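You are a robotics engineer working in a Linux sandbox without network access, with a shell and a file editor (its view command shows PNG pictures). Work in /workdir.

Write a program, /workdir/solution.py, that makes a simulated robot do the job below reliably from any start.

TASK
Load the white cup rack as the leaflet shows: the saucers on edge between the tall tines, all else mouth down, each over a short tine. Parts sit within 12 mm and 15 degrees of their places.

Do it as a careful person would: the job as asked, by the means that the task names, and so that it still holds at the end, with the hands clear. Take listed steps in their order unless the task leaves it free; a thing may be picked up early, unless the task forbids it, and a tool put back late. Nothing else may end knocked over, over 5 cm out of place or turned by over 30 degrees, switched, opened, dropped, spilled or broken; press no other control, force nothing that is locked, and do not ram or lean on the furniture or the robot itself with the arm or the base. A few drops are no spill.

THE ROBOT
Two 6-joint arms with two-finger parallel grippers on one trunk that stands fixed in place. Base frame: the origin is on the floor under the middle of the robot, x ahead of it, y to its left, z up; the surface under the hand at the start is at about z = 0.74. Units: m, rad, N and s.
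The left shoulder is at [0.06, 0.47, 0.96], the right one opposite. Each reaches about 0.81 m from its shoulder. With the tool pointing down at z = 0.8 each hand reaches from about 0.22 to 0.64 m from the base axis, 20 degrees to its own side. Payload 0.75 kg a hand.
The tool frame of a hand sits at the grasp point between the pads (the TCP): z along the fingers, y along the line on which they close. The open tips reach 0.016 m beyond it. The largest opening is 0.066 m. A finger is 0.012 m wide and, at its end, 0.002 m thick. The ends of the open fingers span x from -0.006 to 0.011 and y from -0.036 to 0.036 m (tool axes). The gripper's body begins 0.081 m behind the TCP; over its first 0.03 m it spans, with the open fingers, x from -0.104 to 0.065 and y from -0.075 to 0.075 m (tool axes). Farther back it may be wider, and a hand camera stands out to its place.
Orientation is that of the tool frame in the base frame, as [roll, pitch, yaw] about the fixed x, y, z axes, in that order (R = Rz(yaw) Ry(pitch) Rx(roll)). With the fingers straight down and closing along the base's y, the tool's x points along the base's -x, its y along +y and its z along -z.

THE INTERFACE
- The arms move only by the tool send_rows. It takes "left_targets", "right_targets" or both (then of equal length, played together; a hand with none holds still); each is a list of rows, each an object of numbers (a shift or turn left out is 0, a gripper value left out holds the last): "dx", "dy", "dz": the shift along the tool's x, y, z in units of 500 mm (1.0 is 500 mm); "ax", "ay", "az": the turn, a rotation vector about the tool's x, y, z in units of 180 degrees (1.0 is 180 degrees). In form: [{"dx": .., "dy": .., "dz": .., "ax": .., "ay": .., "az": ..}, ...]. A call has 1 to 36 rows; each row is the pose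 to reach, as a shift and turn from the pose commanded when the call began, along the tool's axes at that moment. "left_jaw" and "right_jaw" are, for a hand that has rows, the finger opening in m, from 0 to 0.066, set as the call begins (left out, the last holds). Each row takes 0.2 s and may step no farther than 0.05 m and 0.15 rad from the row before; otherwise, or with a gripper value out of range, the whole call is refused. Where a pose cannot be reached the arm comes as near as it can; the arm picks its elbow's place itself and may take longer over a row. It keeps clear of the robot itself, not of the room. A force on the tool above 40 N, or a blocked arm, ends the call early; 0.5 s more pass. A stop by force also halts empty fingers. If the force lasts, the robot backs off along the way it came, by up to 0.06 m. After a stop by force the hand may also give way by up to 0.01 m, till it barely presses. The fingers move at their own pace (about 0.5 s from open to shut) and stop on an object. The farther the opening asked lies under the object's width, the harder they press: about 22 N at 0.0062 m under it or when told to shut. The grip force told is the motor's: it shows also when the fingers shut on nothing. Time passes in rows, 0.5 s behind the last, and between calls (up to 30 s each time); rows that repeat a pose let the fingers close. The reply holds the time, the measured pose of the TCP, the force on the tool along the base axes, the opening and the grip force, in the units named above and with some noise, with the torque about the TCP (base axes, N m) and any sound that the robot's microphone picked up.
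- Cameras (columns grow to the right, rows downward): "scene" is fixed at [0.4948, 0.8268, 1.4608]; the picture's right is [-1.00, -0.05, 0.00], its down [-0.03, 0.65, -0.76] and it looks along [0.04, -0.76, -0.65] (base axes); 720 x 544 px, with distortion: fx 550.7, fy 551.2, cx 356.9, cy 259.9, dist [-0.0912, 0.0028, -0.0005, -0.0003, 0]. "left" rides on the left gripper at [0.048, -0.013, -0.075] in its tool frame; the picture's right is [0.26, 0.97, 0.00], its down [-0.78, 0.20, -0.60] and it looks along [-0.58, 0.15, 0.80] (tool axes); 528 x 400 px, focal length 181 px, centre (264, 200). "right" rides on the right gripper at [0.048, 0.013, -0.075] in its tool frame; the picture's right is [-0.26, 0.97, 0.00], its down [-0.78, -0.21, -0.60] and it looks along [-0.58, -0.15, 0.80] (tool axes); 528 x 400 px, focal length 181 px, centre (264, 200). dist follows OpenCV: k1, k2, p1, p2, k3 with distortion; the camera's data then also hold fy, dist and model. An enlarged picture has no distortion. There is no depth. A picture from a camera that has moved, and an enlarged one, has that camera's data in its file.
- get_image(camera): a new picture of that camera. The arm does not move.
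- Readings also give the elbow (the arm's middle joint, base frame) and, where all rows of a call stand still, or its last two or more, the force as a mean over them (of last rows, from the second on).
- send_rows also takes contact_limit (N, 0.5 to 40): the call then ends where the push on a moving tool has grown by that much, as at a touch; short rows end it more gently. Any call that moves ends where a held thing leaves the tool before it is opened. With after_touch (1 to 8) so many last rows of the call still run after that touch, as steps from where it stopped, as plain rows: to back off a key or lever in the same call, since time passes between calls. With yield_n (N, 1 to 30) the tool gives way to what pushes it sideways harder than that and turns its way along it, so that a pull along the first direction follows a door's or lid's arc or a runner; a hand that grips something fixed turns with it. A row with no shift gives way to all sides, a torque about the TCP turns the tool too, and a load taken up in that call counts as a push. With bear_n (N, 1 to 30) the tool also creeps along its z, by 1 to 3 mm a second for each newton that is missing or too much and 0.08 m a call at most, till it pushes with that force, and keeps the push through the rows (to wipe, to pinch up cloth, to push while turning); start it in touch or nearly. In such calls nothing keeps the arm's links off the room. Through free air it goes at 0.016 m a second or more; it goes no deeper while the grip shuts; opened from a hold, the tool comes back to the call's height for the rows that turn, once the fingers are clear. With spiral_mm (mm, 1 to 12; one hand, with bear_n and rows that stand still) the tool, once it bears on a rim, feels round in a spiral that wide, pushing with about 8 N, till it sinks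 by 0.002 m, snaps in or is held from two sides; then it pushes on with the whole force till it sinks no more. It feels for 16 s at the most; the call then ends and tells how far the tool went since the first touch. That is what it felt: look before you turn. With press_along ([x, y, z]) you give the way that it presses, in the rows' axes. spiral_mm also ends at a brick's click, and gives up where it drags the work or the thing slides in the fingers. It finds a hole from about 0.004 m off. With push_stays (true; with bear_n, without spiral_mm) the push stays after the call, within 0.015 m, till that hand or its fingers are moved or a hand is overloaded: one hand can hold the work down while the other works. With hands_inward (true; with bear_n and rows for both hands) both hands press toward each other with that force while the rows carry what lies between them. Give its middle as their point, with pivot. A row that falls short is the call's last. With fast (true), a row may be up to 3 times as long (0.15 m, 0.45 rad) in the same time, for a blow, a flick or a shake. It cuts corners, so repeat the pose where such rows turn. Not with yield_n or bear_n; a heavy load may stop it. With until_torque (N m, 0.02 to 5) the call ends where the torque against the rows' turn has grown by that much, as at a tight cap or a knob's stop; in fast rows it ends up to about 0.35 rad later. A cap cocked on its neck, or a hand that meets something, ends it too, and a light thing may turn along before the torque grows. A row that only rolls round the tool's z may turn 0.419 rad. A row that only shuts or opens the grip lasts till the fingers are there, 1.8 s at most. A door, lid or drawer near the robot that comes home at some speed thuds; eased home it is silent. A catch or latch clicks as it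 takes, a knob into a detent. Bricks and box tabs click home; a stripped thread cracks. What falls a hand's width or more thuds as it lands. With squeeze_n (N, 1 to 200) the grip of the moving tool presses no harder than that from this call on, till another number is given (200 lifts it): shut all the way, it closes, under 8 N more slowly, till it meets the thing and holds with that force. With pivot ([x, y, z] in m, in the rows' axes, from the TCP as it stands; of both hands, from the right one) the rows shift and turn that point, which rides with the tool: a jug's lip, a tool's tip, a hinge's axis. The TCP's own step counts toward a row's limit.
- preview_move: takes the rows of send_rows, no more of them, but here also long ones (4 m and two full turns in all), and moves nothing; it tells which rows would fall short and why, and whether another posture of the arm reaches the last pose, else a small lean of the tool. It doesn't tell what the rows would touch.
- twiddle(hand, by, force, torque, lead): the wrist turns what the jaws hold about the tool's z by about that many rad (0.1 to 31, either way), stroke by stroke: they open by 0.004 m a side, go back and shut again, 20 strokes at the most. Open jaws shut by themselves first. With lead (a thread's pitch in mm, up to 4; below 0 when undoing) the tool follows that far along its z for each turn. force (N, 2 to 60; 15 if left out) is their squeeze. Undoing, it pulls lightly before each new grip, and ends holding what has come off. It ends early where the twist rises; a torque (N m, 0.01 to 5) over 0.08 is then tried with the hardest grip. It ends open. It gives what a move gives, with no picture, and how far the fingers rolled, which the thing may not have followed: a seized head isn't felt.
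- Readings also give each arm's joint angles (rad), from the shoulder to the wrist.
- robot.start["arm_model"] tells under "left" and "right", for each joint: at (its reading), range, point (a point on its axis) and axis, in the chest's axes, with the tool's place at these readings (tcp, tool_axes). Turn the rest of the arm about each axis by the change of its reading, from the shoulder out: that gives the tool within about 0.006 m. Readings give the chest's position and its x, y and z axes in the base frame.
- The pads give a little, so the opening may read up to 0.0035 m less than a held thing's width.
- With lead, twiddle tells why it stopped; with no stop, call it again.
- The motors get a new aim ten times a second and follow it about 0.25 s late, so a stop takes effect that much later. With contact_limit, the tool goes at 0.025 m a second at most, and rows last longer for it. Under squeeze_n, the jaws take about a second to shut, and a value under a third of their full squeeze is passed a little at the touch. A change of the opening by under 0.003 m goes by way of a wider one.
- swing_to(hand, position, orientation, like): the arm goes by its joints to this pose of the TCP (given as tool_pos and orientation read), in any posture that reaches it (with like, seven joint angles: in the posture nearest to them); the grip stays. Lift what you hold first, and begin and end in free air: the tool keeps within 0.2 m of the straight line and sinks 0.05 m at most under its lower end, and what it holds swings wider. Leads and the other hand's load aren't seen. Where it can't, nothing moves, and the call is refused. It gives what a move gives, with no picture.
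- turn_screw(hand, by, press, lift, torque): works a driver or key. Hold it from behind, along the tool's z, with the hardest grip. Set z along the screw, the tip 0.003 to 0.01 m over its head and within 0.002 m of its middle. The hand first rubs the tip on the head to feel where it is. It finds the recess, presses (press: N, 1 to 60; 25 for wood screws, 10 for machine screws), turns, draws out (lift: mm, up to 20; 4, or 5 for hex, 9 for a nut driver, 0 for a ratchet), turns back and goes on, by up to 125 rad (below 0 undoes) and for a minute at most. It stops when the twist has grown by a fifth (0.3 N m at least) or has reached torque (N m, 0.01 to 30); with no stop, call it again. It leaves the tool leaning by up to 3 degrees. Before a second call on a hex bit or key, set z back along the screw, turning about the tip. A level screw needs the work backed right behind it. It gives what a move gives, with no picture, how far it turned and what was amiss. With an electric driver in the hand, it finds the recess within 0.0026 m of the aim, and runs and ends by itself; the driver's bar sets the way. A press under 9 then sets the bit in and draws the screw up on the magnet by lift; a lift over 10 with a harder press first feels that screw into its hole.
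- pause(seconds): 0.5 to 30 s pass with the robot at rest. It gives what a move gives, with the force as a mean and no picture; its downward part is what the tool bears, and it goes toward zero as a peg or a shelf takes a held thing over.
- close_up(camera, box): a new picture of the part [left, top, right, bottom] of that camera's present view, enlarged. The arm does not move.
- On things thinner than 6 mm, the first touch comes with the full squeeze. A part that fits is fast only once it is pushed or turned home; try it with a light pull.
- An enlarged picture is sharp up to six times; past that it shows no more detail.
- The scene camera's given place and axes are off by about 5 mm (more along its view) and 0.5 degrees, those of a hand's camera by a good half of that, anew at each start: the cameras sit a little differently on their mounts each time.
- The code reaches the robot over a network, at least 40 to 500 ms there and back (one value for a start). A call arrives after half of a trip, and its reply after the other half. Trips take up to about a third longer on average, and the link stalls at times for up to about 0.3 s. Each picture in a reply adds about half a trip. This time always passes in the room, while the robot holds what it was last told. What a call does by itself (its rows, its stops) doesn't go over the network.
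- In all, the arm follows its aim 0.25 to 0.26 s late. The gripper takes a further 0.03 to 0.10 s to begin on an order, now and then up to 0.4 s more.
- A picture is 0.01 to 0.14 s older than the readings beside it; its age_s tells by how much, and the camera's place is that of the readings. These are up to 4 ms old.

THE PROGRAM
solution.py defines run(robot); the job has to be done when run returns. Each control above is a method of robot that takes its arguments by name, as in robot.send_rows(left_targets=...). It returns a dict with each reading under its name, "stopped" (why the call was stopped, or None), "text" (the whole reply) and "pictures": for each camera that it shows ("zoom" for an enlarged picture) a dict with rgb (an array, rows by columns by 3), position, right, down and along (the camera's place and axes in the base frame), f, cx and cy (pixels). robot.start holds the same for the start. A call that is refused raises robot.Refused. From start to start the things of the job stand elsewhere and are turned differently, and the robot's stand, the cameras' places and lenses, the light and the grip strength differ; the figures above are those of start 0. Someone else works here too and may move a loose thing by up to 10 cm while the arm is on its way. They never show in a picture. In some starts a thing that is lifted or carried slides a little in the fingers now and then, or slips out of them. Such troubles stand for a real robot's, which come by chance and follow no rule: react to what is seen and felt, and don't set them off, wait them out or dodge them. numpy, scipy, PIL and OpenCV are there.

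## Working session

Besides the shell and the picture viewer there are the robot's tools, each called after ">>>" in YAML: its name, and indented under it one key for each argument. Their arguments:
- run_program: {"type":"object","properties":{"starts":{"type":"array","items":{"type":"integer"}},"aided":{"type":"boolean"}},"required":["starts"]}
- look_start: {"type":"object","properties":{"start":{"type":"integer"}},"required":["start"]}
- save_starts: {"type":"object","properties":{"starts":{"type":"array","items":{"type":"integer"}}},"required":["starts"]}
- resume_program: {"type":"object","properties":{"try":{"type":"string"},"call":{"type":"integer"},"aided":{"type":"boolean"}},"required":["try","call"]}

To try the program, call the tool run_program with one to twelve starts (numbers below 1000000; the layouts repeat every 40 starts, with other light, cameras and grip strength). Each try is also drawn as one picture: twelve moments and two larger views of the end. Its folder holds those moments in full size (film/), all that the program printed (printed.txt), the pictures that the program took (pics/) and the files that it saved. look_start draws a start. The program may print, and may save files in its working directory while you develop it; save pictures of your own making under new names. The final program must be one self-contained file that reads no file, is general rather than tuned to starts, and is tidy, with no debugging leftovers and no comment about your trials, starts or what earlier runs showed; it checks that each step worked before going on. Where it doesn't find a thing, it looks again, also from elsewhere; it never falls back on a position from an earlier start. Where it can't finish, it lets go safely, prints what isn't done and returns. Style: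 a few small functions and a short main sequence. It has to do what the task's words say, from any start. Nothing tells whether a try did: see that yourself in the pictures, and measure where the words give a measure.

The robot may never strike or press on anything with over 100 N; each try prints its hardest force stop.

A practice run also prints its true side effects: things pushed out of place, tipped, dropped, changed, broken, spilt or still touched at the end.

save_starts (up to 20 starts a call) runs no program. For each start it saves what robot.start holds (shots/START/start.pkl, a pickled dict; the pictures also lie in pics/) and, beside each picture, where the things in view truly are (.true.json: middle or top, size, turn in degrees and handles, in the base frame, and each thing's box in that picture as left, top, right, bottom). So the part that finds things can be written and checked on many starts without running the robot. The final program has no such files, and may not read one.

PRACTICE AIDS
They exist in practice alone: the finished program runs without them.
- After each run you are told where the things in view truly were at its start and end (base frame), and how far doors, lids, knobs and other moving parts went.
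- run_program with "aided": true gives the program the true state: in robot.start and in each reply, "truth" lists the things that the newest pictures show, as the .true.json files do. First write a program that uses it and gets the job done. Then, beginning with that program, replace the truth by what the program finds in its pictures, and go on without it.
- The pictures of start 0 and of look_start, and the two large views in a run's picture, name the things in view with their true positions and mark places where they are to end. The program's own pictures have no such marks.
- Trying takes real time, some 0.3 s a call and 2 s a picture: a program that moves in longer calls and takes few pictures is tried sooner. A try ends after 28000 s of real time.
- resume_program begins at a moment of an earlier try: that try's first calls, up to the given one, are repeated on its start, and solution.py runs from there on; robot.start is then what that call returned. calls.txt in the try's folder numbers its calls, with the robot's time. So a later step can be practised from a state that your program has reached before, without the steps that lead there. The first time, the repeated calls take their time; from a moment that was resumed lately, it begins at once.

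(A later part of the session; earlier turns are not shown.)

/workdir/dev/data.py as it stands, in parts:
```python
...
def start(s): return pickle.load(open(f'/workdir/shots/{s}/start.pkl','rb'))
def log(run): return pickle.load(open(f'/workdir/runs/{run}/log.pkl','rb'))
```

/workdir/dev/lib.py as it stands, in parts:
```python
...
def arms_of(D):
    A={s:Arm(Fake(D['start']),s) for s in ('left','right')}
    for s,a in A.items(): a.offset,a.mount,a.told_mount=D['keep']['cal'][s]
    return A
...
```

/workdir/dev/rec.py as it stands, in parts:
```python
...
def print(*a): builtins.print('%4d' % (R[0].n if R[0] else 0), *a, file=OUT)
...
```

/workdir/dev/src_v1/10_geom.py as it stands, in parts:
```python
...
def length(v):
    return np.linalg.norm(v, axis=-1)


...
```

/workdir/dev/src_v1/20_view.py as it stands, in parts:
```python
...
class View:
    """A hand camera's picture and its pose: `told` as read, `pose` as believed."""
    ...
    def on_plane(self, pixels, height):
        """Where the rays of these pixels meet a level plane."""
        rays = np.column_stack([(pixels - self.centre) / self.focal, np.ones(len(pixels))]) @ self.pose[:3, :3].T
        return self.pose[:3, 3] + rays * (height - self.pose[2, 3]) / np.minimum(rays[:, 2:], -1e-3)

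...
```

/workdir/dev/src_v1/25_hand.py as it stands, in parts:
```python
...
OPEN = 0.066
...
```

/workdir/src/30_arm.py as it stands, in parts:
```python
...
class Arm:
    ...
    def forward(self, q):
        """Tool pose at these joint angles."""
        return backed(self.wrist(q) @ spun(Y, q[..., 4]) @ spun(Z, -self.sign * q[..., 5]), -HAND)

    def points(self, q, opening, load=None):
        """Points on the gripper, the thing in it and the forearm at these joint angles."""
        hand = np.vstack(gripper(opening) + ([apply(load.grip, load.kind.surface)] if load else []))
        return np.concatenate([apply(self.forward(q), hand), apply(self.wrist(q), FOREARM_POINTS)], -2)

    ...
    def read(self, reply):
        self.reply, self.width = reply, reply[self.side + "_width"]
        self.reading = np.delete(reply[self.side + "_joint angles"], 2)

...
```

```bash
cd /workdir; cat src/80_moves.py src/90_main.py; cat dev/full.py dev/mk.sh dev/rec.py
```

```text
# ---------------------------------------------------------------- picking, handing over and putting

def approach(arm, *tools):
    arm.line(*tools)
    arm.settle(tools[-1])
    if arm.miss(tools[-1]) > BLOCKED:
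        raise Trouble(f"something is in the {arm.side} hand's way")


def short_of(thing, grip):
    """The tool's pose on its way to a grip when the fingertips are a centimetre short of the thing."""
    return backed(thing.pose @ grip, 0.026 - apply(inverse(grip), thing.kind.hull)[:, 2].min())


def over(thing, grip):
    """The tool's pose on its way down to a grip when the fingertips are a centimetre above the thing."""
    near, top = backed(thing.pose @ grip, CLEAR), apply(thing.pose, thing.kind.hull)[:, 2].max()
    return shifted(near, max(0, top + 0.01 - apply(near, 0.016 * Z)[2]) * Z)


def holds(arm, kind):
    return kind.narrowest < arm.width < kind.release


def close_on(arm, thing):
    """Shut the fingers on a thing, which they bring to their middle."""
    arm.jaw(0, 6)
    if not holds(arm, thing.kind):
        raise Trouble(f"the {arm.side} hand did not get hold of the {thing.kind.name}")
    grip = inverse(arm.pose) @ thing.pose
    if thing.kind is SAUCER:
        grip[1, 3] += (apply(inverse(grip), PAD)[2] - SAUCER.pinch[2, 3]) * np.sign(grip[1, 2])
    else:
        grip = frame(grip[:3, 3] * (X + Z), grip[:3, 2] * (X + Z), grip[:3, 1])
    arm.load, thing.grip = thing, grip


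def check_grip(cell, holder):
    """See with both cameras how a thing sits in the fingers."""
    thing, tool = holder.load, holder.pose
    if not holds(holder, thing.kind):
        raise Trouble(f"the {thing.kind.name} has left the {holder.side} hand")
    guess = tool @ thing.grip
    views = [cell.look(arm, guess[:3, 3], thing.kind.radius + 0.03) for arm in cell.arms]
    thing.pose = refine(views, thing.kind, guess, [0.012, 0.003, 0.012], [0.05, 0.3, 0.05], tool[:3, :3], 0.03,
                        (0.25, 0.6, 1.2))
    thing.grip = inverse(tool) @ thing.pose
    return views


def pick_stances(cell, thing, onward):
    """The ways to pick a thing up: with the fingers square to it or, where that is cramped, a little askew."""
    kind, arm = thing.kind, cell.nearer(thing.middle)
    room, askew = cell.room(arm, thing), shifted(LEEWAY @ pose(thing.pose[:3, :3]), thing.middle)
    ways = stances(arm, room, thing.pose, kind.grips, onward[arm], kind.opening)
    if not ways or ways[0][0] > onward[arm][ways[0][2]] + 3:
        ways += stances(arm, room, askew, kind.grips, onward[arm] + 1, kind.opening)
    return sorted(ways, key=lambda way: way[0])


def pick(cell, thing, onward):
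    """Look closely at a thing and lift it."""
    kind, arm = thing.kind, cell.nearer(thing.middle)
    views = cell.scan(thing.middle[None], 0.1, [kind, *kind.neighbours])
    thing = min(cell.loose(kind), key=lambda each: length(each.middle - thing.middle) - 0.1 * each.seen, default=None)
    if thing is None or fitness(views, kind, thing.pose) < 0.42:
        raise Trouble(f"the {kind.name} is not where it was")
    ways = pick_stances(cell, thing, onward)
    if not ways:
        thing.seen -= 0.2
        raise Trouble(f"the {kind.name} cannot be reached")
    grip = inverse(thing.pose) @ ways[0][1]
    cell.travel(arm, shifted(over(thing, grip), 0.03 * Z), kind.opening)
    for _ in range(3):
        approach(arm, over(thing, grip))
        view, before = cell.look(arm, thing.middle, kind.radius + 0.035), thing.middle
        thing.pose = refine(views * (kind is SAUCER) + [view], kind, thing.pose, [0.006, 0.006, 0], 0.1 * Z, stay=0.03)
        if fitness([view], kind, thing.pose, unseen=0.5) < 0.35:
            raise Trouble(f"the {kind.name} has been moved")
        if length(thing.middle - before) < 0.003:
            break
    approach(arm, backed(thing.pose @ grip, CLEAR), thing.pose @ grip)
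    close_on(arm, thing)
    cell.take_away(thing)
    arm.line(shifted(arm.pose, (ABOVE + 0.015 * (kind is SAUCER)) * Z))
    return arm


def hand_over(cell, holder, options):
    """Let the other hand take the thing with one of these grips."""
    thing, taker = holder.load, cell.other(holder)
    tool, grip = meeting(cell, holder, options)
    cell.rest(taker)
    cell.travel(holder, tool)
    thing.pose = holder.pose @ thing.grip
    cell.travel(taker, backed(short_of(thing, grip), 0.025), thing.kind.opening)
    check_grip(cell, holder)
    take = thing.pose @ grip
    if taker.ease(take, backed(take, AWAY)) < 0 or passing(thing.kind, inverse(thing.grip), grip[None]) > 99:
        raise Trouble(f"the {thing.kind.name} has slid in the fingers")
    approach(taker, short_of(thing, grip))
    approach(taker, take)
    way_out = short_of(thing, inverse(thing.grip))
    close_on(taker, thing)
    holder.load = None
    holder.jaw(thing.kind.opening)
    holder.line(backed(way_out, 0.02))
    cell.rest(holder)
    return taker


def put(cell, arm, place):
    """Lower the thing in a hand to a place, let go and see whether it is there."""
    thing, kind, watcher = arm.load, arm.load.kind, cell.other(arm)
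    ways = put_stances(cell, arm, place)
    if not ways:
        raise Trouble(f"the {kind.name}'s place cannot be reached")
    cell.travel(arm, shifted(ways[0][1], np.add(kind.way_in[0], 0.01 * Z)))
    fingers = arm.pose[:3, 2]
    cell.gaze(watcher, apply(arm.pose, thing.grip[:3, 3]) - 0.03 * Z, 0.25,
              lambda way: 4 * np.abs(angle(way, Z) - 1.2) + 4 * (angle(way, fingers) - 2).clip(0))
    check_grip(cell, arm)
    tools = [tool for _, tool, _ in put_stances(cell, arm, place)]
    turns = [length(turn_of(tool[:3, :3] @ arm.pose[:3, :3].T)) for tool in tools]
    if min(turns, default=1) > 0.5:
        raise Trouble(f"the {kind.name} has slid in the fingers")
    tool = tools[np.argmin(turns)]
    for shift in kind.way_in:
        approach(arm, shifted(tool, shift))
    arm.load, thing.pose = None, place
    cell.things.append(thing)
    arm.jaw(min(arm.width + 0.013, OPEN))
    arm.line(backed(tool, CLEAR), shifted(backed(tool, CLEAR), 0.055 * Z))
    views = [cell.look(each, thing.middle, kind.radius + 0.04) for each in cell.arms]
    thing.pose = refine(views, kind, place, [0.012, 0.012, 0.005], 0.15, stay=0.05, sizes=(0.25, 1))
    thing.loaded = (length(thing.middle - place[:3, 3]) < 0.009 and angle(thing.pose[:3, 2], place[:3, 2]) < 0.2
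                    and fitness(views, kind, thing.pose, unseen=0.5) > 0.25)
    cell.rest(watcher)
    if not thing.loaded:
        raise Trouble(f"the {kind.name} is not at its place")

# ---------------------------------------------------------------- the job

SEARCH = {SAUCER: [(0.09, 0.33)], CUP: [(-0.07, 0.33)],
          GLASS: [(-0.06, -0.4), (0.16, -0.42), (0.2, -0.2)], EGG_CUP: [(-0.08, -0.33)]}


def survey(cell, kind):
    spots = apply(cell.rack, np.column_stack([SEARCH[kind], [0.03] * len(SEARCH[kind])]))
    cell.scan(spots, 0.18, [kind, *kind.neighbours])


def recover(cell):
    """After a trouble: forget loads that are gone, and bring the hands back up."""
    for arm in cell.arms:
        arm.jaw(0 if arm.load else min(arm.width + 0.012, OPEN))
        if arm.load and not holds(arm, arm.load.kind):
            arm.load = None
    for arm in sorted(cell.arms, key=lambda arm: arm.load is not None):
        room = cell.room(arm)
        ways = [each for each in (shifted(arm.pose, 0.07 * Z), backed(arm.pose, 0.07)) if arm.ease(each) > -0.1]
        if ways and room(arm.points(arm.joints, arm.width, arm.load)) < 0.02:
            arm.line(max(ways, key=lambda each: room(arm.points(arm.solve(each), arm.width, arm.load))))
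        if not arm.load:
            cell.rest(arm)


def easiest(cell, kind, onward):
    """The loose thing that is seen best and costs least to bring to its place."""
    def cost(thing):
        ways = pick_stances(cell, thing, onward)
        return (ways[0][0] if ways else 99) + 20 * shortfall(thing.seen, 0.6)
    return min(cell.loose(kind), key=cost)


def load(cell, kind, place):
    """Bring a thing of a kind to a place in the rack; tells whether that worked."""
    for attempt in range(4):
        try:
            if attempt:
                recover(cell)
            holder, onward = next((arm for arm in cell.arms if arm.load), None), route(cell, kind, place)
            if not holder:
                if attempt or not cell.loose(kind):
                    survey(cell, kind)
                if not cell.loose(kind):
                    raise Trouble(f"no {kind.name} is to be seen")
                holder = pick(cell, easiest(cell, kind, onward), onward)
            for _ in range(6):
                options = next_grips(cell, holder, place, onward)
                if not options:
                    put(cell, holder, place)
                    return True
                holder = hand_over(cell, holder, options)
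        except Trouble as trouble:
            print(trouble)
    return False


def run(robot):
    cell = Cell([Arm(robot, "left"), Arm(robot, "right")])
    for kind in KINDS:
        survey(cell, kind)
        for place in cell.rack @ kind.places:
            if not load(cell, kind, place):
                print(f"not done: a {kind.name} is not in the rack")
                if any(arm.load for arm in cell.arms):
                    return
        for arm in cell.arms:
            cell.rest(arm)
run = recorded(run)
#!/bin/bash
# usage: mk.sh experiment.py  -> solution.py = src modules + recorder + experiment
cd /workdir; cat src/[1-9]*.py dev/rec.py "$@" > solution.py; python3 -m py_compile solution.py && wc -l solution.py

# ---- development recorder
import builtins, io, pickle, time, traceback, resource
T0 = time.time()
np.set_printoptions(precision=4, suppress=True, linewidth=200)
OUT = io.StringIO(); LOG = []; KEEP = dict(snap={}, fits=[]); R = [None]
def print(*a): builtins.print('%4d' % (R[0].n if R[0] else 0), *a, file=OUT)
def diff(A, B): return np.r_[(B[:3, 3] - A[:3, 3]) * 1000, np.degrees(turn_of(B[:3, :3] @ A[:3, :3].T))].round(1)
class Rec:
    def __init__(s, robot): s.r, s.start, s.Refused, s.n, s.truth, s.t = robot, robot.start, robot.Refused, 0, robot.start.get('truth'), 0; R[0] = s
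    def __getattr__(s, name):
        def call(**kw):
            out = getattr(s.r, name)(**kw); s.n += 1
            s.truth = out.get('truth'); s.t = out.get('t', s.t)
            snd = [l for l in out['text'].split('\n') if any(w in l.lower() for w in ('sound', 'thud', 'heard', 'left the', 'slip'))]
            if snd: print('   TEXT', str(snd)[:200])
            LOG.append((name, {k: v for k, v in kw.items() if 'targets' not in k}, {k: v for k, v in out.items() if k != 'pictures'})); return out
        return call
def recorded(main):
    def run(robot):
        try: main(Rec(robot))
        except Exception: print(traceback.format_exc())
        print('end t %.0f cpu %.0f rss %.0f wall %.0f' % (R[0].t, time.process_time(), resource.getrusage(0).ru_maxrss / 1024, time.time() - T0))
        open('out.txt', 'w').write(OUT.getvalue())
        pickle.dump(dict(log=LOG, start=robot.start, keep=KEEP), open('log.pkl', 'wb'))
    return run
def mm(v): return (np.asarray(v) * 1000).round(1)
def deg(a): return int(round(np.degrees(a)))
def truth_near(kind, point):
    c = [t for t in R[0].truth or [] if t['name'].endswith(kind.name)]
    if not c or 'fix' not in KEEP: return None
    t = min(c, key=lambda t: length(apply(KEEP['fix'], t['centre']) - point))
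    return dict(t, at=apply(KEEP['fix'], t['centre']))
def vs_truth(kind, P, tool=None):
    t = truth_near(kind, P[:3, 3])
    if t is None: return 'no truth'
    d = t['at'] - P[:3, 3]
    return 'true-est %s%s tilt true %d est %d yaw %d' % (mm(d if tool is None else d @ tool[:3, :3]), '' if tool is None else '(tool)', t['tilt'], deg(angle(P[:3, 2], Z)), t['yaw'])
def grip_text(thing):
    g = inverse(thing.grip); p = apply(g, PAD)
    if thing.kind is SAUCER: return 'r%.0f z%.1f slant %d lean %d' % (1000 * length(p[:2]), 1000 * p[2], deg(angle(g[:3, 2] * [1, 1, 0], -p * [1, 1, 0])), deg(np.arcsin(g[2, 2])))
    return 'phi %d h %.0f off %.1f' % (deg(angle(g[:3, 2], -Z)), 1000 * p[2], 1000 * length(p[:2]))
def wrap(owner, name, before=None, after=None):
    f = owner[name] if isinstance(owner, dict) else getattr(owner, name)
    def g(*a, **k):
        memo = None
        try: memo = before(*a, **k) if before else None
        except Exception: print('RECBUG', traceback.format_exc()[-300:])
        r = f(*a, **k)
        try: after and after(r, memo, *a)
        except Exception: print('RECBUG', traceback.format_exc()[-300:])
        return r
    owner.__setitem__(name, g) if isinstance(owner, dict) else setattr(owner, name, g)
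G = globals()
def snapshot(cell):
    KEEP['snap'][R[0].n] = dict(arms=[{k: np.copy(getattr(a, k)) for k in ('offset', 'mount', 'told_mount', 'aim', 'way', 'trim', 'wish')} for a in cell.arms],
        cell={k: v for k, v in vars(cell).items() if k not in ('arms', 'things')}, fix=KEEP.get('fix'),
        things=[dict(vars(t), kind=KINDS.index(t.kind)) for t in cell.things], loads=[a.load and dict(vars(a.load), kind=KINDS.index(a.load.kind)) for a in cell.arms])
def restore(robot, run, n):
    D = pickle.load(open('/workdir/runs/%s/log.pkl' % run, 'rb')); now = robot.start; S = D['keep']['snap'][n]
    robot.start = D['start']; cell = Cell.__new__(Cell); cell.arms = [Arm(robot, 'left'), Arm(robot, 'right')]; robot.n = n
    def thing(d): t = Thing.__new__(Thing); vars(t).update(d, kind=KINDS[d['kind']]); return t
    for a, d, l in zip(cell.arms, S['arms'], S['loads']): vars(a).update(d); a.read(now); a.load = l and thing(l)
    vars(cell).update(S['cell']); cell.things = [thing(d) for d in S['things']]; KEEP['fix'] = S['fix']; CELL[0] = cell; KEEP.update(rack=cell.rack, cal=D['keep']['cal'])
    return cell
def after_cell(r, m, cell, arms):
    sau = [t['centre'] for t in R[0].start.get('truth') or [] if 'saucer' in t['name']]
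    KEEP.update(rack=cell.rack, cal={a.side: (a.offset, a.mount, a.told_mount) for a in arms})
    if sau:
        KEEP['fix'] = cell.rack @ inverse(pose(np.eye(3), [sau[0][0] - .090, max(t[1] for t in sau) - .399, MAT]))
    print('rack', mm(cell.rack[:3, 3]), 'leaflet', mm(apply(inverse(cell.rack), cell.leaflet[:3, 3])), 't %.0f' % R[0].t); snapshot(cell)
wrap(Cell, '__init__', after=after_cell)
wrap(View, '__init__', after=lambda r, m, v, p: setattr(v, 'n', R[0].n))
def keep_fit(tag, views, kind, *poses):
    KEEP['fits'].append((R[0].n, tag, KINDS.index(kind) if kind in KINDS else -1, [(v.n, v.pose, v.focal, v.centre, np.packbits(v.hidden)) for v in views], poses))
def after_scan(r, m, cell, spots, radius, kinds):
    print('scan', *['%s %s %.2f t%d;' % (t.kind.name[-5:], mm(apply(inverse(cell.rack), t.middle)).round(), t.seen, deg(angle(t.pose[:3, 2], Z))) for t in cell.loose(kinds[0])])
    keep_fit('scan', r, kinds[0], *[t.pose for t in cell.loose(kinds[0])])
wrap(Cell, 'scan', after=after_scan)
def before_load(cell, kind, place): snapshot(cell); print('==== load', kind.name, mm(apply(inverse(cell.rack), place[:3, 3])), 't %.0f' % R[0].t)
wrap(G, 'load', before_load)
wrap(G, 'close_on', lambda arm, thing: print('  before closing', arm.side, vs_truth(thing.kind, thing.pose, arm.pose)),
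     lambda r, m, arm, thing: print('  closed', arm.side, 'w %.1f' % (1000 * arm.width), grip_text(thing), 'tool tilt', deg(angle(arm.pose[:3, 2], -Z)), vs_truth(thing.kind, arm.pose @ thing.grip, arm.pose)))
def after_check(views, guess, cell, arm):
    t = arm.load; d = diff(inverse(arm.pose) @ guess, t.grip)
    print('  check', arm.side, 'w %.1f' % (1000 * arm.width), 'moved', d, grip_text(t), 'fit %.2f' % fitness(views, t.kind, t.pose)[0], vs_truth(t.kind, t.pose, arm.pose))
    keep_fit('check', views, t.kind, guess, t.pose)
wrap(G, 'check_grip', lambda cell, arm: arm.pose @ arm.load.grip, after_check)
wrap(G, 'hand_over', lambda cell, *a: (snapshot(cell), print(' handover')))
wrap(G, 'put', lambda cell, *a: (snapshot(cell), print(' put')))
def after_refine(r, m, views, kind, guesses, *a):
    if sys._getframe(2).f_code.co_name in ('pick', 'put'):
        print('  refined', diff(guesses, r), 'fit %.2f' % fitness(views, kind, r)[0], vs_truth(kind, r)); keep_fit(sys._getframe(2).f_code.co_name, views, kind, guesses, r)
import sys
wrap(G, 'refine', after=after_refine)
def after_settle(r, first, arm, tool, *a):
    KEEP.setdefault('settle', []).append((R[0].n - first[0], first[1], diff(tool, arm.pose), arm.joints, arm.way))
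    if length(diff(tool, arm.pose)[:3]) > 4: print('    approach missed', first[1][:3], diff(tool, arm.pose), 'force', arm.reply[arm.side + '_force'])
wrap(Arm, 'settle', lambda arm, tool, *a: (R[0].n, diff(tool, arm.pose)), after_settle)
KNOWN = []; CELL = [None]
def watch(out):
    cell = CELL[0]
    for t in out.get('truth') or []:
        p = np.array(t['centre'])
        if any(n == t['name'] and length(p - q) < 0.004 for n, q in KNOWN): continue
        if cell and any(a.load and length(a.pose[:3, 3] - p) < 0.08 or length(np.array(out.get(a.side + '_tool_pos', [9, 9, 9])) - p) < 0.08 and a.load for a in cell.arms): continue
        KNOWN.append((t['name'], p))
        if cell and 'fix' in KEEP:
            q = apply(KEEP['fix'], p)
            if min(length(apply(cell.rack, np.array(k.places)[:, :3, 3]) - q).min() for k in KINDS) > 0.008:
                print('   MOVED', t['name'], mm(apply(inverse(cell.rack), q)).round(), 'tilt', t['tilt'], 'tools at', [int(1000 * length(a.pose[:3, 3] - q)) for a in cell.arms])
wrap(Arm, 'read', after=lambda r, m, arm, reply: watch(reply))
wrap(G, 'survey', lambda cell, *a: CELL.__setitem__(0, cell))
```

View /workdir/start0/pics/000_scene.png

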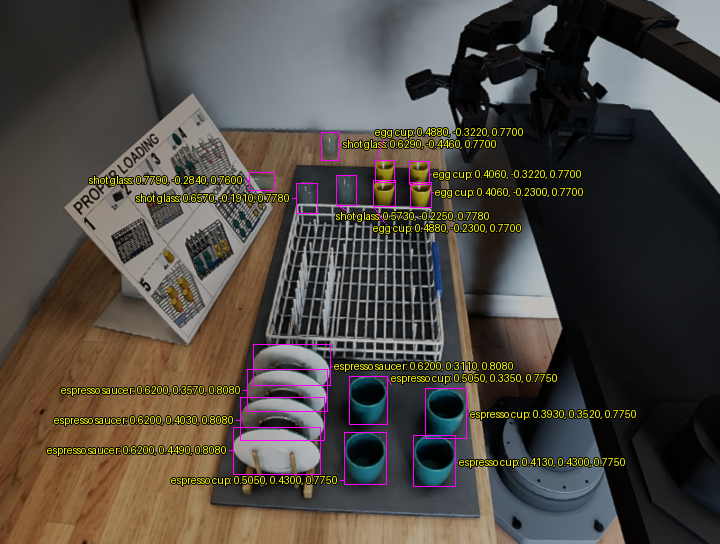

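```bash
cd /workdir; cat dev/lib.py dev/show.py dev/stats.py dev/sumr.py dev/e10.py dev/kin.py; ls runs/016_start0 runs/016_start0/pics | head -30; du -sh runs; df -h . | tail -1
```

```text
import glob, sys, pickle, numpy as np
sys.path.insert(0,'/workdir/dev')
for f in sorted(glob.glob('/workdir/src/[1-9]*.py')): exec(compile(open(f).read(),f,'exec'))
import data
from mont import mont
np.set_printoptions(precision=4, suppress=True, linewidth=200)
def diff(A, B): return np.r_[(B[:3, 3] - A[:3, 3]) * 1000, np.degrees(turn_of(B[:3, :3] @ A[:3, :3].T))].round(1)
class Fake:
    def __init__(s,start): s.start=start
def dots(im,px,col=(255,0,0),r=1):
    for u in px.reshape(-1,2):
        if np.abs(u).max()<5000: cv2.circle(im,tuple(np.round(u).astype(int).tolist()),r,col,-1)
    return im
def pics(run):
    """(index, picture) of a recorded run"""
    D=data.log(run); return D,[(i,list(o['pictures'].values())[0]) for i,(n,k,o) in enumerate(D['log']) if o.get('pictures')]
def arms_of(D):
    A={s:Arm(Fake(D['start']),s) for s in ('left','right')}
    for s,a in A.items(): a.offset,a.mount,a.told_mount=D['keep']['cal'][s]
    return A
def views_of(run):
    """D, arms, list of (side, tag, calibrated view)"""
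    D=data.log(run); A=arms_of(D); out=[]
    for i,(side,tag) in D['keep']['tags'].items():
        v=View(list(D['log'][i][2]['pictures'].values())[0]); v.pose=A[side].camera(v); out.append((side,tag,v))
    return D,A,out
def fix_of(D):
    s=[t['centre'] for t in D['start']['truth'] if 'saucer' in t['name']]
    return D['keep']['rack']@inverse(pose(np.eye(3),[s[0][0]-.090,max(t[1] for t in s)-.399,MAT]))
KINDS_BY={'espresso saucer':SAUCER,'espresso cup':CUP,'shot glass':GLASS,'egg cup':EGG_CUP}
def draw(v,kind,P,col=(255,0,255),im=None,hid=True):
    if im is None:
        im=v.rgb.copy()
        if hid: im[v.hidden]=im[v.hidden]//2+np.uint8([0,0,60])
    px,_=outlines(v,kind,P[None],48); return dots(im,px,col,1)
def truths(D):
    T={}
    for o in [D['start']]+[o for n,k,o in D['log']]:
        for t in o.get('truth') or []: T.setdefault((t['name'],tuple(np.round(t['centre'],2))),t)
    return list(T.values())
def own_mask(v,arm,w=OPEN):
    T=v.pose@inverse(arm.mount); v.hide([apply(T,f) for f in gripper(w)[:3]])
def picture(run,n):
    calls=[int(l.split()[0]) for l in open('/workdir/runs/%s/calls.txt'%run) if 'get_image' in l or 'close_up' in l]
    F=sorted((f for f in glob.glob('/workdir/runs/%s/pics/*.png'%run) if '/000_' not in f),key=lambda f:int(f.split('/')[-1].split('_')[0]))
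    return cv2.imread(F[calls.index(n)-len(calls)])[...,::-1].copy()
def fit_of(run,D,n,tag=None):
    e=[f for f in D['keep']['fits'] if f[0]==n and tag in (None,f[1])][-1]; views=[]
    for k,P,f,c,h in e[3]:
        v=View.__new__(View); v.rgb=picture(run,k); v.pose=v.told=P; v.focal=f; v.centre=c; v.layers={}; v.n=k
        v.hidden=np.unpackbits(h)[:v.rgb.shape[0]*v.rgb.shape[1]].reshape(v.rgb.shape[:2])>0; views.append(v)
    return views,KINDS[e[2]],e[4]
def trace(run,a,b,side,name):
    D=data.log(run); A=arms_of(D)[side]; fix=D['keep']['fix']; rk=inverse(D['keep']['rack'])
    for n in range(a,b+1):
        nm,k,o=D['log'][n-1]
        if side+'_joint angles' in o: A.read(o)
        T=A.pose; c=[t for t in o.get('truth') or [] if name in t['name']]
        s=''
        if c:
            t=min(c,key=lambda t:length(apply(fix,t['centre'])-T[:3,3])); p=apply(fix,t['centre']); s='thing %s in tool %s tilt %d yaw %d'%((1000*apply(rk,p)).round(1),(1000*apply(inverse(T),p)).round(1),t['tilt'],t['yaw'])
        print(n,nm[:4],'%.1f'%o.get('t',0),'tcp',(1000*apply(rk,T[:3,3])).round(1),'w%.1f'%(1000*A.width),o.get(side+'_force',''),s,{a:b for a,b in k.items() if 'jaw' in a} or '')
"""show fits: show.py run:n[:tag] ..."""
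exec(open('/workdir/dev/lib.py').read())
def true_at(D,n,kind,p):
    for k in range(n,max(n-6,0),-1):
        c=[t for t in D['log'][k-1][2].get('truth') or [] if t['name'].endswith(kind.name)]
        if c:
            t=min(c,key=lambda t:length(apply(D['keep']['fix'],t['centre'])-p)); return apply(D['keep']['fix'],t['centre']),t
    return None,None
if __name__=='__main__':
    ims=[];lab=[];Ds={}
    for a in sys.argv[1:]:
        run,n,*tag=a.split(':'); run=run.replace('_','_start'); D=Ds.setdefault(run,None) or data.log(run); Ds[run]=D
        views,kind,poses=fit_of(run,D,int(n),*tag)
        for v in views:
            im=None
            for P in poses[-1:] if len(poses)==2 and tag!=['scan'] else poses: im=draw(v,kind,P,im=im)
            if im is None: im=v.rgb.copy()
            if len(poses):
                p,t=true_at(D,int(n),kind,poses[-1][:3,3])
                if p is not None: dots(im,v.project(p),(255,0,0),3); dots(im,v.project(poses[-1][:3,3]),(255,0,255),2)
            ims.append(cv2.resize(im,(495,375))); lab.append(a)
    mont(ims,4 if len(ims)>6 else 2 if len(ims)<5 else 3,labels=lab)
import sys,glob,re,numpy as np
from collections import defaultdict
S=defaultdict(list)
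for r in sorted(sum((glob.glob('/workdir/runs/%s_start*'%a) for a in sys.argv[1:]),[])):
    kind=stage=''
    for l in open(r+'/out.txt'):
        b=l[5:].strip()
        if b.startswith('==== load'): kind=b.split('[')[0][10:].strip(); stage='pick'
        if b in('handover','put'): stage=b
        e=re.search(r'true-est \[(.*?)\].*tilt true (\d+) est (\d+)',b)
        if e:
            f=re.search(r'fit (\S+)',b)
            S[kind,stage,b.split()[0]].append([float(x) for x in e.group(1).split()]+[int(e.group(2))-int(e.group(3)),float(f.group(1)) if f else 0])
for k,v in sorted(S.items()):
    v=np.array(v); d=np.linalg.norm(v[:,:3],axis=1)
    print('%-13s %-9s %-8s n%3d'%(*k,len(v)),'med',np.median(v[:,:3],0).round(1),'|.|p50',np.median(abs(v[:,:4]),0).round(1),'p90',np.percentile(abs(v[:,:4]),90,axis=0).round(1),'max %.0f'%d.max(),'fit p10 %.2f p50 %.2f'%tuple(np.percentile(v[:,4],[10,50])))
"""events of runs: python3 dev/sumr.py 016 [starts]"""
import sys,glob,re
runs=sorted(glob.glob('/workdir/runs/%s_start*'%sys.argv[1]),key=lambda r:int(r.split('start')[1]))
for r in runs:
    if sys.argv[2:] and r.split('start')[1] not in sys.argv[2:]: continue
    print('---',r.split('/')[-1]); head=''; last=''
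    for l in open(r+'/out.txt'):
        l=l.rstrip(); b=l[5:].strip()
        if b.startswith('==== load'): head=re.sub(r'\s+',' ',l); continue
        if b.startswith('check'):
            m=re.search(r'moved \[(.*?)\]',b); v=[float(x) for x in m.group(1).split()]
            e=re.search(r'true-est \[(.*?)\]',b); e=[float(x) for x in e.group(1).split()] if e else [0]
            if max(map(abs,v[:3]))<7 and max(map(abs,e))<6.5: continue
        elif b.startswith(('scan','refined','before closing','closed','handover','put','rack','approach missed')): continue
        if b.startswith('MOVED') and 'glass' in b and 'tools at' in b and False: continue
        if head: print(head); head=''
        if b!=last: print(re.sub(r'\s+',' ',l)[:170])
        last=b
@recorded
def run(robot):
    a = Arm(robot, "right"); b = Arm(robot, "left")
    for each in (a, b): each.swing(each.solve(resting(each)))
    out = KEEP['id'] = []
    def raw(poses, **k):
        steps = inverse(poses[0]) @ poses[1:]
        rows = [dict(zip(("dx", "dy", "dz", "ax", "ay", "az"), row)) for row in np.column_stack([steps[:, :3, 3] / 0.5, turn_of(steps[:, :3, :3]) / np.pi]).tolist()]
        a.read(robot.send_rows(right_targets=rows, **k))
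    for q in ([0.45, 0.95, 0.55, 0.3, 1.15, -0.6], [0.45, 0.5, 1.3, 0.3, 1.1, -0.6]):
        a.swing(np.array(q)); T = a.forward(a.aim)
        at = lambda h: np.array([shifted(T, Z * x / 1000) for x in h])
        for name, h, k in (('plain', [30, 15, 0, 0], {}), ('shrink', [30, 15, 6, 2, .6, .2, 0, 0], {}), ('dwell', [30, 15] + [0] * 8, {}),
                           ('slow', [30, 15, 0, 0], dict(contact_limit=40)), ('fine', list(np.linspace(30, 0, 16)) + [0], {})):
            Q = []
            for i in range(9):
                raw(at([0, 25, 50, 30, 30])); raw(at(h), **k); Q.append(np.r_[1000 * (a.reading - a.aim), diff(T, a.forward(a.reading))[:3]])
                if a.reply['stopped']: print('stopped'); return
            Q = np.array(Q); print(q[2], name, 'mean', Q.mean(0).round(1), 'sd', Q.std(0).round(1))
"""kinematic dry run of the planner: python3 kin.py starts..."""
import sys,time,traceback
exec(open('/workdir/dev/lib.py').read())
N=dict(rows=0,calls=0)
def send(self,poses,jaw=None):
    N['rows']+=len(poses); N['calls']+=1
    self.reading=self.aim.copy()
    if jaw is not None: self.width=jaw if jaw>0 else (.0045 if CUR[0] is SAUCER else 2*CUR[0].radius-.005)
Arm.send=send; Arm.lead=lambda self,q:q.copy(); Arm.settle=lambda *a,**k:None
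Cell.look=lambda *a:type('V',(),dict(pose=a[1].pose@a[1].mount))
refine=lambda views,kind,g,*a,**k:g
fitness=lambda *a,**k:np.array([1.])
detect=lambda *a:[]
LEAF={0:(.25,-.0435,-12),2:(.273,0,14),5:(.266,-.025,3),9:(.269,.095,-2),13:(.279,.131,-20),24:(.277,.016,6),26:(.256,0,1),27:(.273,-.01,10),31:(.2615,.068,13),32:(.258,-.062,0),38:(.227,.071,5)}
CUR=[None]; TXT=[]
def phi(kind,g):
    z=g[:3,2]; return '%d/%d'%(np.degrees(angle(z,-Z)),1000*apply(g,PAD)[2]) if kind is not SAUCER else '%d'%np.degrees(angle(z*[1,1,0],-apply(g,PAD)*[1,1,0]))
def wrap(name,f):
    g=globals()[name]
    def h(*a,**k):
        r=g(*a,**k); f(r,*a); return r
    globals()[name]=h
def on_close(r,arm,thing): TXT.append('%s%s@%d'%(arm.side[0],phi(thing.kind,inverse(thing.grip)),np.degrees(angle(arm.pose[:3,2],-Z))))
wrap('close_on',on_close)
LAST=[None]
def on_st(r,arm,room,where,grips,costs,opening,*a):
    if r: LAST[0]=(r[0][0],1000*room(arm.points(arm.solve(r[0][1]),opening)),np.degrees(angle(r[0][1][:3,2],-Z)))
wrap('stances',on_st)
wrap('pick',lambda r,*a:TXT.append('(c%.1f f%d)'%LAST[0][:2]))
wrap('passing',lambda r,k,h,g:len(g)==1 and TXT.append('[%.1f]'%(r[0]-2)))
wrap('put',lambda r,*a:TXT.append('put(c%.1f f%d t%d)'%LAST[0]))
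def dry(s,kinds=KINDS):
    global calibrate,find_leaflet
    rack=moved(data.rack_centre(s)+[.002,0,0]); st=data.start(s); rng=np.random.default_rng(s)
    calibrate=lambda arms:(rack,[]); l=LEAF.get(s,(.3,.05,0)); find_leaflet=lambda *a:rack@pose(turn(np.radians(l[2])*Z),[l[0],l[1],-.008])
    arms=[Arm(Fake(st),'left'),Arm(Fake(st),'right')]
    for a in arms: a.swing(a.solve(resting(a)))
    cell=Cell(arms)
    for t in data.things(s):
        if t['name']=='cup rack': continue
        k=KINDS_BY[t['name']]; c=np.array(t['centre'])
        R=turn(np.pi/2*X) if k is SAUCER else np.eye(3) if t['tilt']<30 else turn((rng.normal()*.1+(0 if c[0]-rack[0,3]>.2 else -1.57))*Z)@turn(1.47*Y)
        cell.things.append(Thing(k,pose(R,c),.6))
    t0=time.process_time()
    for kind in KINDS:
        CUR[0]=kind
        for place in cell.rack@kind.places:
            if not cell.loose(kind): continue
            TXT.clear(); t=time.process_time()
            if kind not in kinds:
                th=cell.loose(kind)[0]; th.pose=place; th.loaded=True; continue
            ok=load(cell,kind,place); print(s,kind.name[-5:],'ok' if ok else 'FAIL','%.0fs'%(time.process_time()-t),*TXT)
        for a in arms: cell.rest(a)
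    print(s,'cpu %.0f'%(time.process_time()-t0),N); N.update(rows=0,calls=0)
if __name__=='__main__':
    for s in sys.argv[1:]: dry(int(s))
runs/016_start0:
calls.txt
film
film.png
log.pkl
out.txt
pics
printed.txt
solution.py

runs/016_start0/pics:
000_left.json
000_left.png
000_right.json
000_right.png
000_scene.json
000_scene.png
005_left.json
005_left.png
010_left.json
010_left.png
013_left.json
013_left.png
015_left.json
015_left.png
018_left.json
018_left.png
022_left.json
022_left.png
025_left.json
1.6G	runs
/dev/vda        252G  3.1G   79G   4% /
```

```bash
cd /workdir; export OMP_NUM_THREADS=1 OPENBLAS_NUM_THREADS=1; cat > dev/t50.py <<'E'
exec(open('/workdir/dev/lib.py').read())
S=[]
for s in (0,1,2,5,7,14,24,33):
    D=data.log('016_start%d'%s)
    for n,first,last,q,way in D['keep']['settle']: S.append(np.r_[n,first[:3],last[:3],q,way])
S=np.array(S); print(len(S))
for lo,hi in ((0,.55),(.55,.7),(.7,.9),(.9,1.2),(1.2,3)):
  for w in (-1,1):
    m=(S[:,9]>lo)&(S[:,9]<=hi)&(S[:,14]==w)
    if m.sum()<3: continue
    s=S[m]; h=lambda v:np.percentile(v,[2,10,50,90,98]).round(1)
    print('q2',lo,hi,'way',w,'n',m.sum(),'steps %.1f'%s[:,0].mean(),'\n   first xy',h(length(s[:,1:3])),'z',h(s[:,3]),'\n   last  xy',h(length(s[:,4:6])),'z',h(s[:,6]))
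E
python3 dev/t50.py; cat dev/data.py dev/mont.py dev/plot.py
```

```text
592
q2 0 0.55 way 1 n 9 steps 1.6 
   first xy [0.4 0.5 2.  9.6 9.8] z [-18.5 -16.3  -3.9  10.9  11.1] 
   last  xy [0.7 1.3 2.2 6.1 7.8] z [-18.8 -18.2  -8.7   1.1   1.6]
q2 0.55 0.7 way -1 n 6 steps 2.3 
   first xy [0.9 1.1 2.1 4.4 4.7] z [ 1.5  1.8  2.5  9.8 10.3] 
   last  xy [0.6 0.8 1.  2.4 3. ] z [-8.  -6.6 -2.4  3.6  7. ]
q2 0.55 0.7 way 1 n 19 steps 1.7 
   first xy [0.4 1.  1.9 4.5 6.1] z [-0.1  0.9  7.3 13.7 16.8] 
   last  xy [0.4 0.7 1.1 2.1 3.1] z [-7.6 -3.2 -0.1  1.8  3.5]
q2 0.7 0.9 way -1 n 11 steps 2.5 
   first xy [0.7 0.8 2.1 2.7 4.2] z [1.5 1.8 3.3 6.8 9.3] 
   last  xy [0.5 0.7 0.9 2.2 3.5] z [-3.4 -1.2  0.   1.7  2.8]
q2 0.7 0.9 way 1 n 82 steps 1.9 
   first xy [0.3 0.7 2.1 4.8 6.9] z [-1.   2.9  7.8 16.  20. ] 
   last  xy [0.2 0.4 1.  2.7 9.2] z [-5.9 -3.2 -0.4  1.4  6.4]
q2 0.9 1.2 way -1 n 17 steps 1.8 
   first xy [0.5 0.9 1.6 2.  2.2] z [1.6 1.9 3.4 7.2 9.1] 
   last  xy [0.2 0.4 0.9 1.8 1.8] z [-2.7 -1.   0.1  1.1  1.1]
q2 0.9 1.2 way 1 n 161 steps 1.8 
   first xy [0.6 0.9 2.2 4.4 6.1] z [ 2.4  5.1  9.3 13.5 18. ] 
   last  xy [0.2 0.5 1.1 2.2 3.2] z [-3.6 -1.6 -0.2  1.6  6.6]
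q2 1.2 3 way -1 n 8 steps 1.8 
   first xy [0.2 0.3 0.8 3.  3. ] z [3.9 5.1 6.5 7.8 8.7] 
   last  xy [0.3 0.5 1.  1.6 1.6] z [-1.  -0.7  0.8  1.1  1.3]
q2 1.2 3 way 1 n 277 steps 1.6 
   first xy [ 0.4  0.9  2.3  4.6 12. ] z [ 0.6  5.4  9.  13.  15.9] 
   last  xy [0.2 0.4 1.1 1.8 3.2] z [-1.7 -1.1  0.1  1.3  2.9]
import json, pickle, numpy as np
def things(s):
    T={}
    for c in ['scene','left','right']:
        for e in json.load(open(f'/workdir/shots/{s}/pics/000_{c}.true.json'))['things']: T[(e['name'],tuple(e['centre']))]=e
    return list(T.values())
def rack_centre(s):
    sau=[t['centre'] for t in things(s%40) if 'saucer' in t['name']]
    return np.array([sau[0][0]-.092,max(a[1] for a in sau)-.399,.748])
def start(s): return pickle.load(open(f'/workdir/shots/{s}/start.pkl','rb'))
def log(run): return pickle.load(open(f'/workdir/runs/{run}/log.pkl','rb'))
import sys, pickle, cv2, numpy as np
def mont(ims, cols, out='/workdir/pics/v.png', labels=None, scale=1):
    h=max(i.shape[0] for i in ims); w=max(i.shape[1] for i in ims); rows=-(-len(ims)//cols)
    M=np.zeros((rows*h,cols*w,3),np.uint8)
    for k,i in enumerate(ims):
        i=np.ascontiguousarray(i[...,::-1] if i.ndim==3 else np.dstack([i]*3)).copy()
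        cv2.putText(i,str(labels[k] if labels else k),(4,18),0,.6,(0,0,255),2)
        M[k//cols*h:k//cols*h+i.shape[0],k%cols*w:k%cols*w+i.shape[1]]=i
    if scale!=1: M=cv2.resize(M,None,fx=scale,fy=scale,interpolation=cv2.INTER_AREA if scale<1 else cv2.INTER_CUBIC)
    cv2.imwrite(out,M)
if __name__=='__main__':
    L=pickle.load(open(sys.argv[1]+'/log.pkl','rb'))['log']
    idx=[int(a) for a in sys.argv[3:]]
    mont([L[i]['pic']['rgb'] for i in idx],int(sys.argv[2]),labels=idx)
import numpy as np, cv2
def plot(series,w=380,h=260,title='',lines=True):
    im=np.full((h,w,3),255,np.uint8); P=np.vstack([np.column_stack(s) for s in series]); lo,hi=P.min(0),P.max(0); hi=np.maximum(hi,lo+1e-9)
    f=lambda p:np.column_stack([35+(p[:,0]-lo[0])/(hi[0]-lo[0])*(w-45),h-18-(p[:,1]-lo[1])/(hi[1]-lo[1])*(h-40)]).round().astype(np.int32)
    for z in (np.array([[lo[0],0],[hi[0],0]]),np.array([[0,lo[1]],[0,hi[1]]])): cv2.polylines(im,[f(z)],False,(190,190,190),1)
    for s,c in zip(series,[(0,0,220),(220,0,0),(0,150,0),(150,0,150),(0,150,150),(90,90,90)]):
        p=f(np.column_stack(s))
        if lines: cv2.polylines(im,[p],False,c,1)
        for u in p: cv2.circle(im,tuple(u.tolist()),2 if len(P)<500 else 1,c,-1)
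    for t,p in (('%.3g'%hi[1],(0,28)),('%.3g'%lo[1],(0,h-18)),('%.3g'%lo[0],(30,h-4)),('%.3g'%hi[0],(w-45,h-4)),(title,(90,14))): cv2.putText(im,t,p,0,.42,(0,0,0),1)
    return im
def sheet(ims,cols,out='/workdir/pics/v.png'):
    ims=ims+[np.full_like(ims[0],255)]*(-len(ims)%cols)
    cv2.imwrite(out,np.vstack([np.hstack(ims[i:i+cols]) for i in range(0,len(ims),cols)])[...,::-1])
```

```bash
cd /workdir; export OMP_NUM_THREADS=1 OPENBLAS_NUM_THREADS=1; cat > dev/t51.py <<'E'
exec(open('/workdir/dev/lib.py').read())
import re,collections
C=collections.Counter(); EX={}
for s in (0,1,2,5,7,14,24,33):
    D=data.log('016_start%d'%s)
    for i,(n,k,o) in enumerate(D['log']):
        for l in o['text'].split('\n'):
            key=re.sub(r'[-\d.]+','#',l)[:60]
            C[key]+=1; EX.setdefault(key,(s,i+1,l))
for k,c in C.most_common(): print(c,str(EX[k])[:420])
E
python3 dev/t51.py | grep -v -i "espresso\|egg cup\|shot glass\|cup rack" | cut -c1-460 | tail -40
```

```text
3613 (0, 1, 't: 3.5')
3613 (0, 1, 'left_tool_pos: [0.2993, 0.4008, 1.0629]')
3613 (0, 1, 'left_orientation: [-3.126, 0.016, -3.136]')
3613 (0, 1, 'left_force: [9.8, -3.7, 6.2]')
3613 (0, 1, 'left_wrist_torque: [0.16, 0.3, 0.04]')
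3613 (0, 1, 'left_width: 0.0661')
3613 (0, 1, 'left_grasp_force: 0.1')
3613 (0, 1, 'left_joint angles: [0.274, -0.377, 0.0, 1.941, 0.01, 1.557, 0.278]')
3613 (0, 1, 'left_elbow: [0.009, 0.4829, 1.2639]')
3613 (0, 1, 'right_tool_pos: [0.3436, -0.0845, 0.9768]')
3613 (0, 1, 'right_orientation: [-3.131, -0.007, -3.138]')
3613 (0, 1, 'right_force: [-1.0, -2.0, -2.1]')
3613 (0, 1, 'right_wrist_torque: [0.12, -0.01, 0.01]')
3613 (0, 1, 'right_width: 0.0661')
3613 (0, 1, 'right_grasp_force: 0.1')
3613 (0, 1, 'right_joint angles: [0.937, 0.445, 0.0, 1.222, 0.0, 1.489, 0.934]')
3613 (0, 1, 'right_elbow: [0.1664, -0.3217, 1.2051]')
3613 (0, 1, 'chest position: [0.0, 0.0001, 0.9599]')
3613 (0, 1, 'chest axes: [[1.0, 0.0, 0.0], [0.0, 1.0, 0.0], [0.0, 0.0, 1.0]]')
1932 (0, 1, "left joints allow a turn about the tool's z of: [3.316, -2.793]")
1681 (0, 2, "right joints allow a turn about the tool's z of: [2.793, -3.316]")
1342 (0, 15, 'left_mean force: [13.09, -12.5, 5.38]')
1342 (0, 15, 'right_mean force: [3.16, 1.32, 0.14]')
858 (0, 58, '1.86 times; it has an f, cx and cy of its own')
202 (0, 4, 'taken')
122 (2, 140, 'stops so far: 1, the hardest at 40 N')
3 (2, 140, 'stopped in row 3 (right hand): the force on the tool passed its limit at 40 N (the readings are from after the stop); the commanded pose is now the measured one')
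1 (1, 263, "left hand out of reach, approached as far as the arm can: row 5 (row 5: the arm would meet the robot's body; short by 0.013 m and 0.0 rad)")
1 (1, 478, 'stopped in row 2 (right hand): the held thing left the tool; the commanded pose is now the measured one')
```

```bash
cd /workdir; export OMP_NUM_THREADS=1 OPENBLAS_NUM_THREADS=1; cat > dev/t52.py <<'E'
exec(open('/workdir/dev/lib.py').read())
D=data.log('016_start1'); A=arms_of(D)
for n in range(259,268):
    nm,k,o=D['log'][n-1]
    if 'left_joint angles' not in o: print(n,nm); continue
    a=A['left']; a.read(o); b=A['right']; b.read(o); T=a.forward(a.reading)
    print(n,nm,k,a.reading,'tcp',T[:3,3],o['left_tool_pos'],'z',T[:3,2].round(2),'rpy',Rotation.from_matrix(T[:3,:3]).as_euler('xyz').round(3),o['left_orientation'],'minx',a.points(a.reading,OPEN)[:,0].min().round(3),'gap',cKDTree(a.points(a.reading,OPEN)).query(b.points(b.reading,OPEN))[0].min().round(3))
E
python3 dev/t52.py; grep -n "^ 2[4-7][0-9]" runs/016_start1/out.txt | cut -c1-200
```

```text
259 send_rows {} [ 1.264  0.663  1.929 -2.327  1.183  0.134] tcp [ 0.3502 -0.0006  0.9057] [0.3505, -0.0, 0.9057] z [ 0.87 -0.5   0.01] rpy [ 1.552 -1.047  1.062] [1.553, -1.045, 1.061] minx 0.085 gap 0.027
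260 send_rows {} [ 1.264  0.663  1.929 -2.327  1.183  0.134] tcp [ 0.3502 -0.0006  0.9057] [0.3505, -0.0, 0.9056] z [ 0.87 -0.5   0.01] rpy [ 1.552 -1.047  1.062] [1.555, -1.045, 1.061] minx 0.085 gap 0.031
261 send_rows {'right_jaw': 0.0} [ 1.264  0.663  1.929 -2.327  1.18   0.138] tcp [ 0.35   -0.0008  0.9051] [0.3502, -0.0, 0.9044] z [ 0.86 -0.5   0.01] rpy [ 1.558 -1.043  1.056] [1.562, -1.044, 1.052] minx 0.085 gap 0.031
262 send_rows {'left_jaw': 0.066} [ 1.265  0.663  1.929 -2.323  1.18   0.133] tcp [ 0.3499 -0.0005  0.9048] [0.3498, -0.0001, 0.9042] z [ 0.87 -0.5   0.01] rpy [ 1.561 -1.046  1.056] [1.565, -1.047, 1.052] minx 0.085 gap 0.032
263 send_rows {} [ 1.351  0.59   2.073 -2.262  1.283  0.171] tcp [0.3107 0.0246 0.9156] [0.3105, 0.025, 0.9159] z [ 0.87 -0.5   0.03] rpy [ 1.513 -1.036  1.101] [1.513, -1.035, 1.101] minx 0.062 gap 0.068
264 send_rows {'left_jaw': 0.066} [ 0.464 -0.216  1.923 -0.408  1.503  0.26 ] tcp [0.3459 0.4153 1.0422] [0.3455, 0.4153, 1.042] z [ 0.13  0.38 -0.92] rpy [2.731 0.03  2.889] [2.731, 0.032, 2.89] minx 0.035 gap 0.338
265 send_rows {'left_jaw': 0.066} [ 0.264 -0.34   1.904  0.012  1.552  0.284] tcp [0.3119 0.3994 1.0654] [0.3117, 0.3995, 1.0653] z [ 0.02 -0.02 -1.  ] rpy [-3.123  0.021 -3.121] [-3.122, 0.023, -3.119] minx 0.007 gap 0.373
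266 send_rows {} [ 0.264 -0.342  1.901  0.012  1.552  0.284] tcp [0.3123 0.3993 1.0668] [0.3119, 0.3995, 1.0666] z [ 0.03 -0.02 -1.  ] rpy [-3.121  0.026 -3.121] [-3.121, 0.026, -3.119] minx 0.007 gap 0.185
267 send_rows {'left_jaw': 0.066} [-0.054  0.382  2.021  1.206  1.312  0.255] tcp [0.4222 0.309  0.9101] [0.4216, 0.3088, 0.9103] z [-0.03 -0.91 -0.42] rpy [-2.33  -0.912 -2.535] [-2.33, -0.911, -2.536] minx 0.193 gap 0.131
51: 241 scan o cup [-115.  380.   27.] 0.79 t0; o cup [-24. 285.  28.] 0.78 t0; o cup [-114.  285.   28.] 0.60 t0;
52: 245   refined [-1.  -0.2  0.   0.   0.  11.5] fit 0.78 true-est [-0.5  0.2 -1.4] tilt true 0 est 0 yaw -90
53: 247   before closing left true-est [0.6 0.1 1.3](tool) tilt true 0 est 0 yaw -90
54: 248   closed left w 50.3 phi 2 h 2 off 1.7 tool tilt 2 true-est [0.6 0.4 1.3](tool) tilt true 0 est 1 yaw -90
55: 249  handover
56: 255   check left w 50.3 moved [-1.1 -0.1  0.8 -0.2 -0.3  1.6] phi 2 h 2 off 2.8 fit 0.65 true-est [ 0.5 -0.4  0.4](tool) tilt true 93 est 93 yaw 58
57: 260   before closing right true-est [-2.2  0.2  0.5](tool) tilt true 90 est 93 yaw 60
58: 261   closed right w 51.0 phi 149 h -9 off 0.0 tool tilt 73 true-est [-1.3  2.2  0.5](tool) tilt true 90 est 93 yaw 60
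59: 265  put
60: 269   check right w 51.0 moved [-3.  -0.1  0.5 -5.3  1.1  3.6] phi 147 h -8 off 3.1 fit 0.56 true-est [-0.3 -0.1 -2.3](tool) tilt true 177 est 174 yaw 40
```

```bash
cd /workdir; export OMP_NUM_THREADS=1 OPENBLAS_NUM_THREADS=1; cat > dev/t53.py <<'E'
exec(open('/workdir/dev/lib.py').read())
# triangulate the beam's edges from scene pictures by assuming heights
st=data.start(0); p=st['pictures']['scene']; v=View(p)
px=np.array([[468,108],[497,170],[560,360],[617,535],[640,107],[719,290]],float)
for h in (.78,.81,.833,.86): print(h,v.on_plane(px,h)[:,:2].round(3).tolist())
print(st['arm_model']['left']['point'][:2])
D=data.log('016_start1'); A=arms_of(D); a=A['left']; a.read(D['log'][262][2]); P=a.points(a.reading,OPEN); m=P[:,0]<.2; print(P[m][np.argsort(P[m,2])[:5]])
for s in (0,1,2,5,7,14,24,33):
    D=data.log('016_start%d'%s); A=arms_of(D); best=[]
    for i,(n,k,o) in enumerate(D['log']):
        if 'left_width' in o:
            for a in A.values():
                a.read(o); P=a.points(a.reading,OPEN); P=P[P[:,0]<.2]
                if len(P): best.append((P[:,2].min().round(3),P[P[:,2].argmin(),0].round(3),a.side,i+1))
    print(s,sorted(best)[:12:4])
E
python3 dev/t53.py
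```

```text
0.78 [[0.252, -0.648], [0.219, -0.315], [0.203, 0.255], [0.196, 0.522], [-0.235, -0.677], [-0.119, 0.08]]
0.81 [[0.262, -0.583], [0.231, -0.265], [0.216, 0.28], [0.21, 0.536], [-0.203, -0.611], [-0.092, 0.113]]
0.833 [[0.271, -0.533], [0.24, -0.226], [0.225, 0.3], [0.22, 0.546], [-0.178, -0.56], [-0.071, 0.138]]
0.86 [[0.28, -0.474], [0.251, -0.181], [0.237, 0.322], [0.231, 0.558], [-0.149, -0.501], [-0.047, 0.168]]
[[0.06, 0.47, -0.0481], [0.06, 0.47, 0.0]]
[[0.1716 0.0608 0.8047]
 [0.1815 0.0551 0.805 ]
 [0.1915 0.0494 0.8054]
 [0.1667 0.0527 0.8103]
 [0.1767 0.047  0.8106]]
0 [(np.float64(0.829), np.float64(0.159), 'left', 912), (np.float64(0.83), np.float64(0.159), 'left', 906), (np.float64(0.83), np.float64(0.159), 'left', 913)]
1 [(np.float64(0.805), np.float64(0.172), 'left', 263), (np.float64(0.814), np.float64(0.195), 'left', 256), (np.float64(0.814), np.float64(0.196), 'left', 258)]
2 [(np.float64(0.968), np.float64(0.196), 'left', 20), (np.float64(1.005), np.float64(0.196), 'right', 45), (np.float64(1.041), np.float64(0.191), 'left', 87)]
5 [(np.float64(0.842), np.float64(0.192), 'right', 330), (np.float64(0.843), np.float64(0.192), 'right', 326), (np.float64(0.843), np.float64(0.192), 'right', 332)]
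7 [(np.float64(0.914), np.float64(0.176), 'left', 171), (np.float64(0.919), np.float64(0.18), 'left', 167), (np.float64(0.927), np.float64(0.178), 'left', 161)]
14 [(np.float64(0.964), np.float64(0.176), 'left', 29), (np.float64(0.994), np.float64(0.189), 'right', 33), (np.float64(1.037), np.float64(0.19), 'left', 187)]
24 [(np.float64(0.932), np.float64(0.2), 'right', 502), (np.float64(1.009), np.float64(0.154), 'left', 32), (np.float64(1.011), np.float64(0.17), 'left', 14)]
33 [(np.float64(0.836), np.float64(0.2), 'right', 327), (np.float64(0.837), np.float64(0.2), 'right', 324), (np.float64(0.837), np.float64(0.2), 'right', 331)]
```

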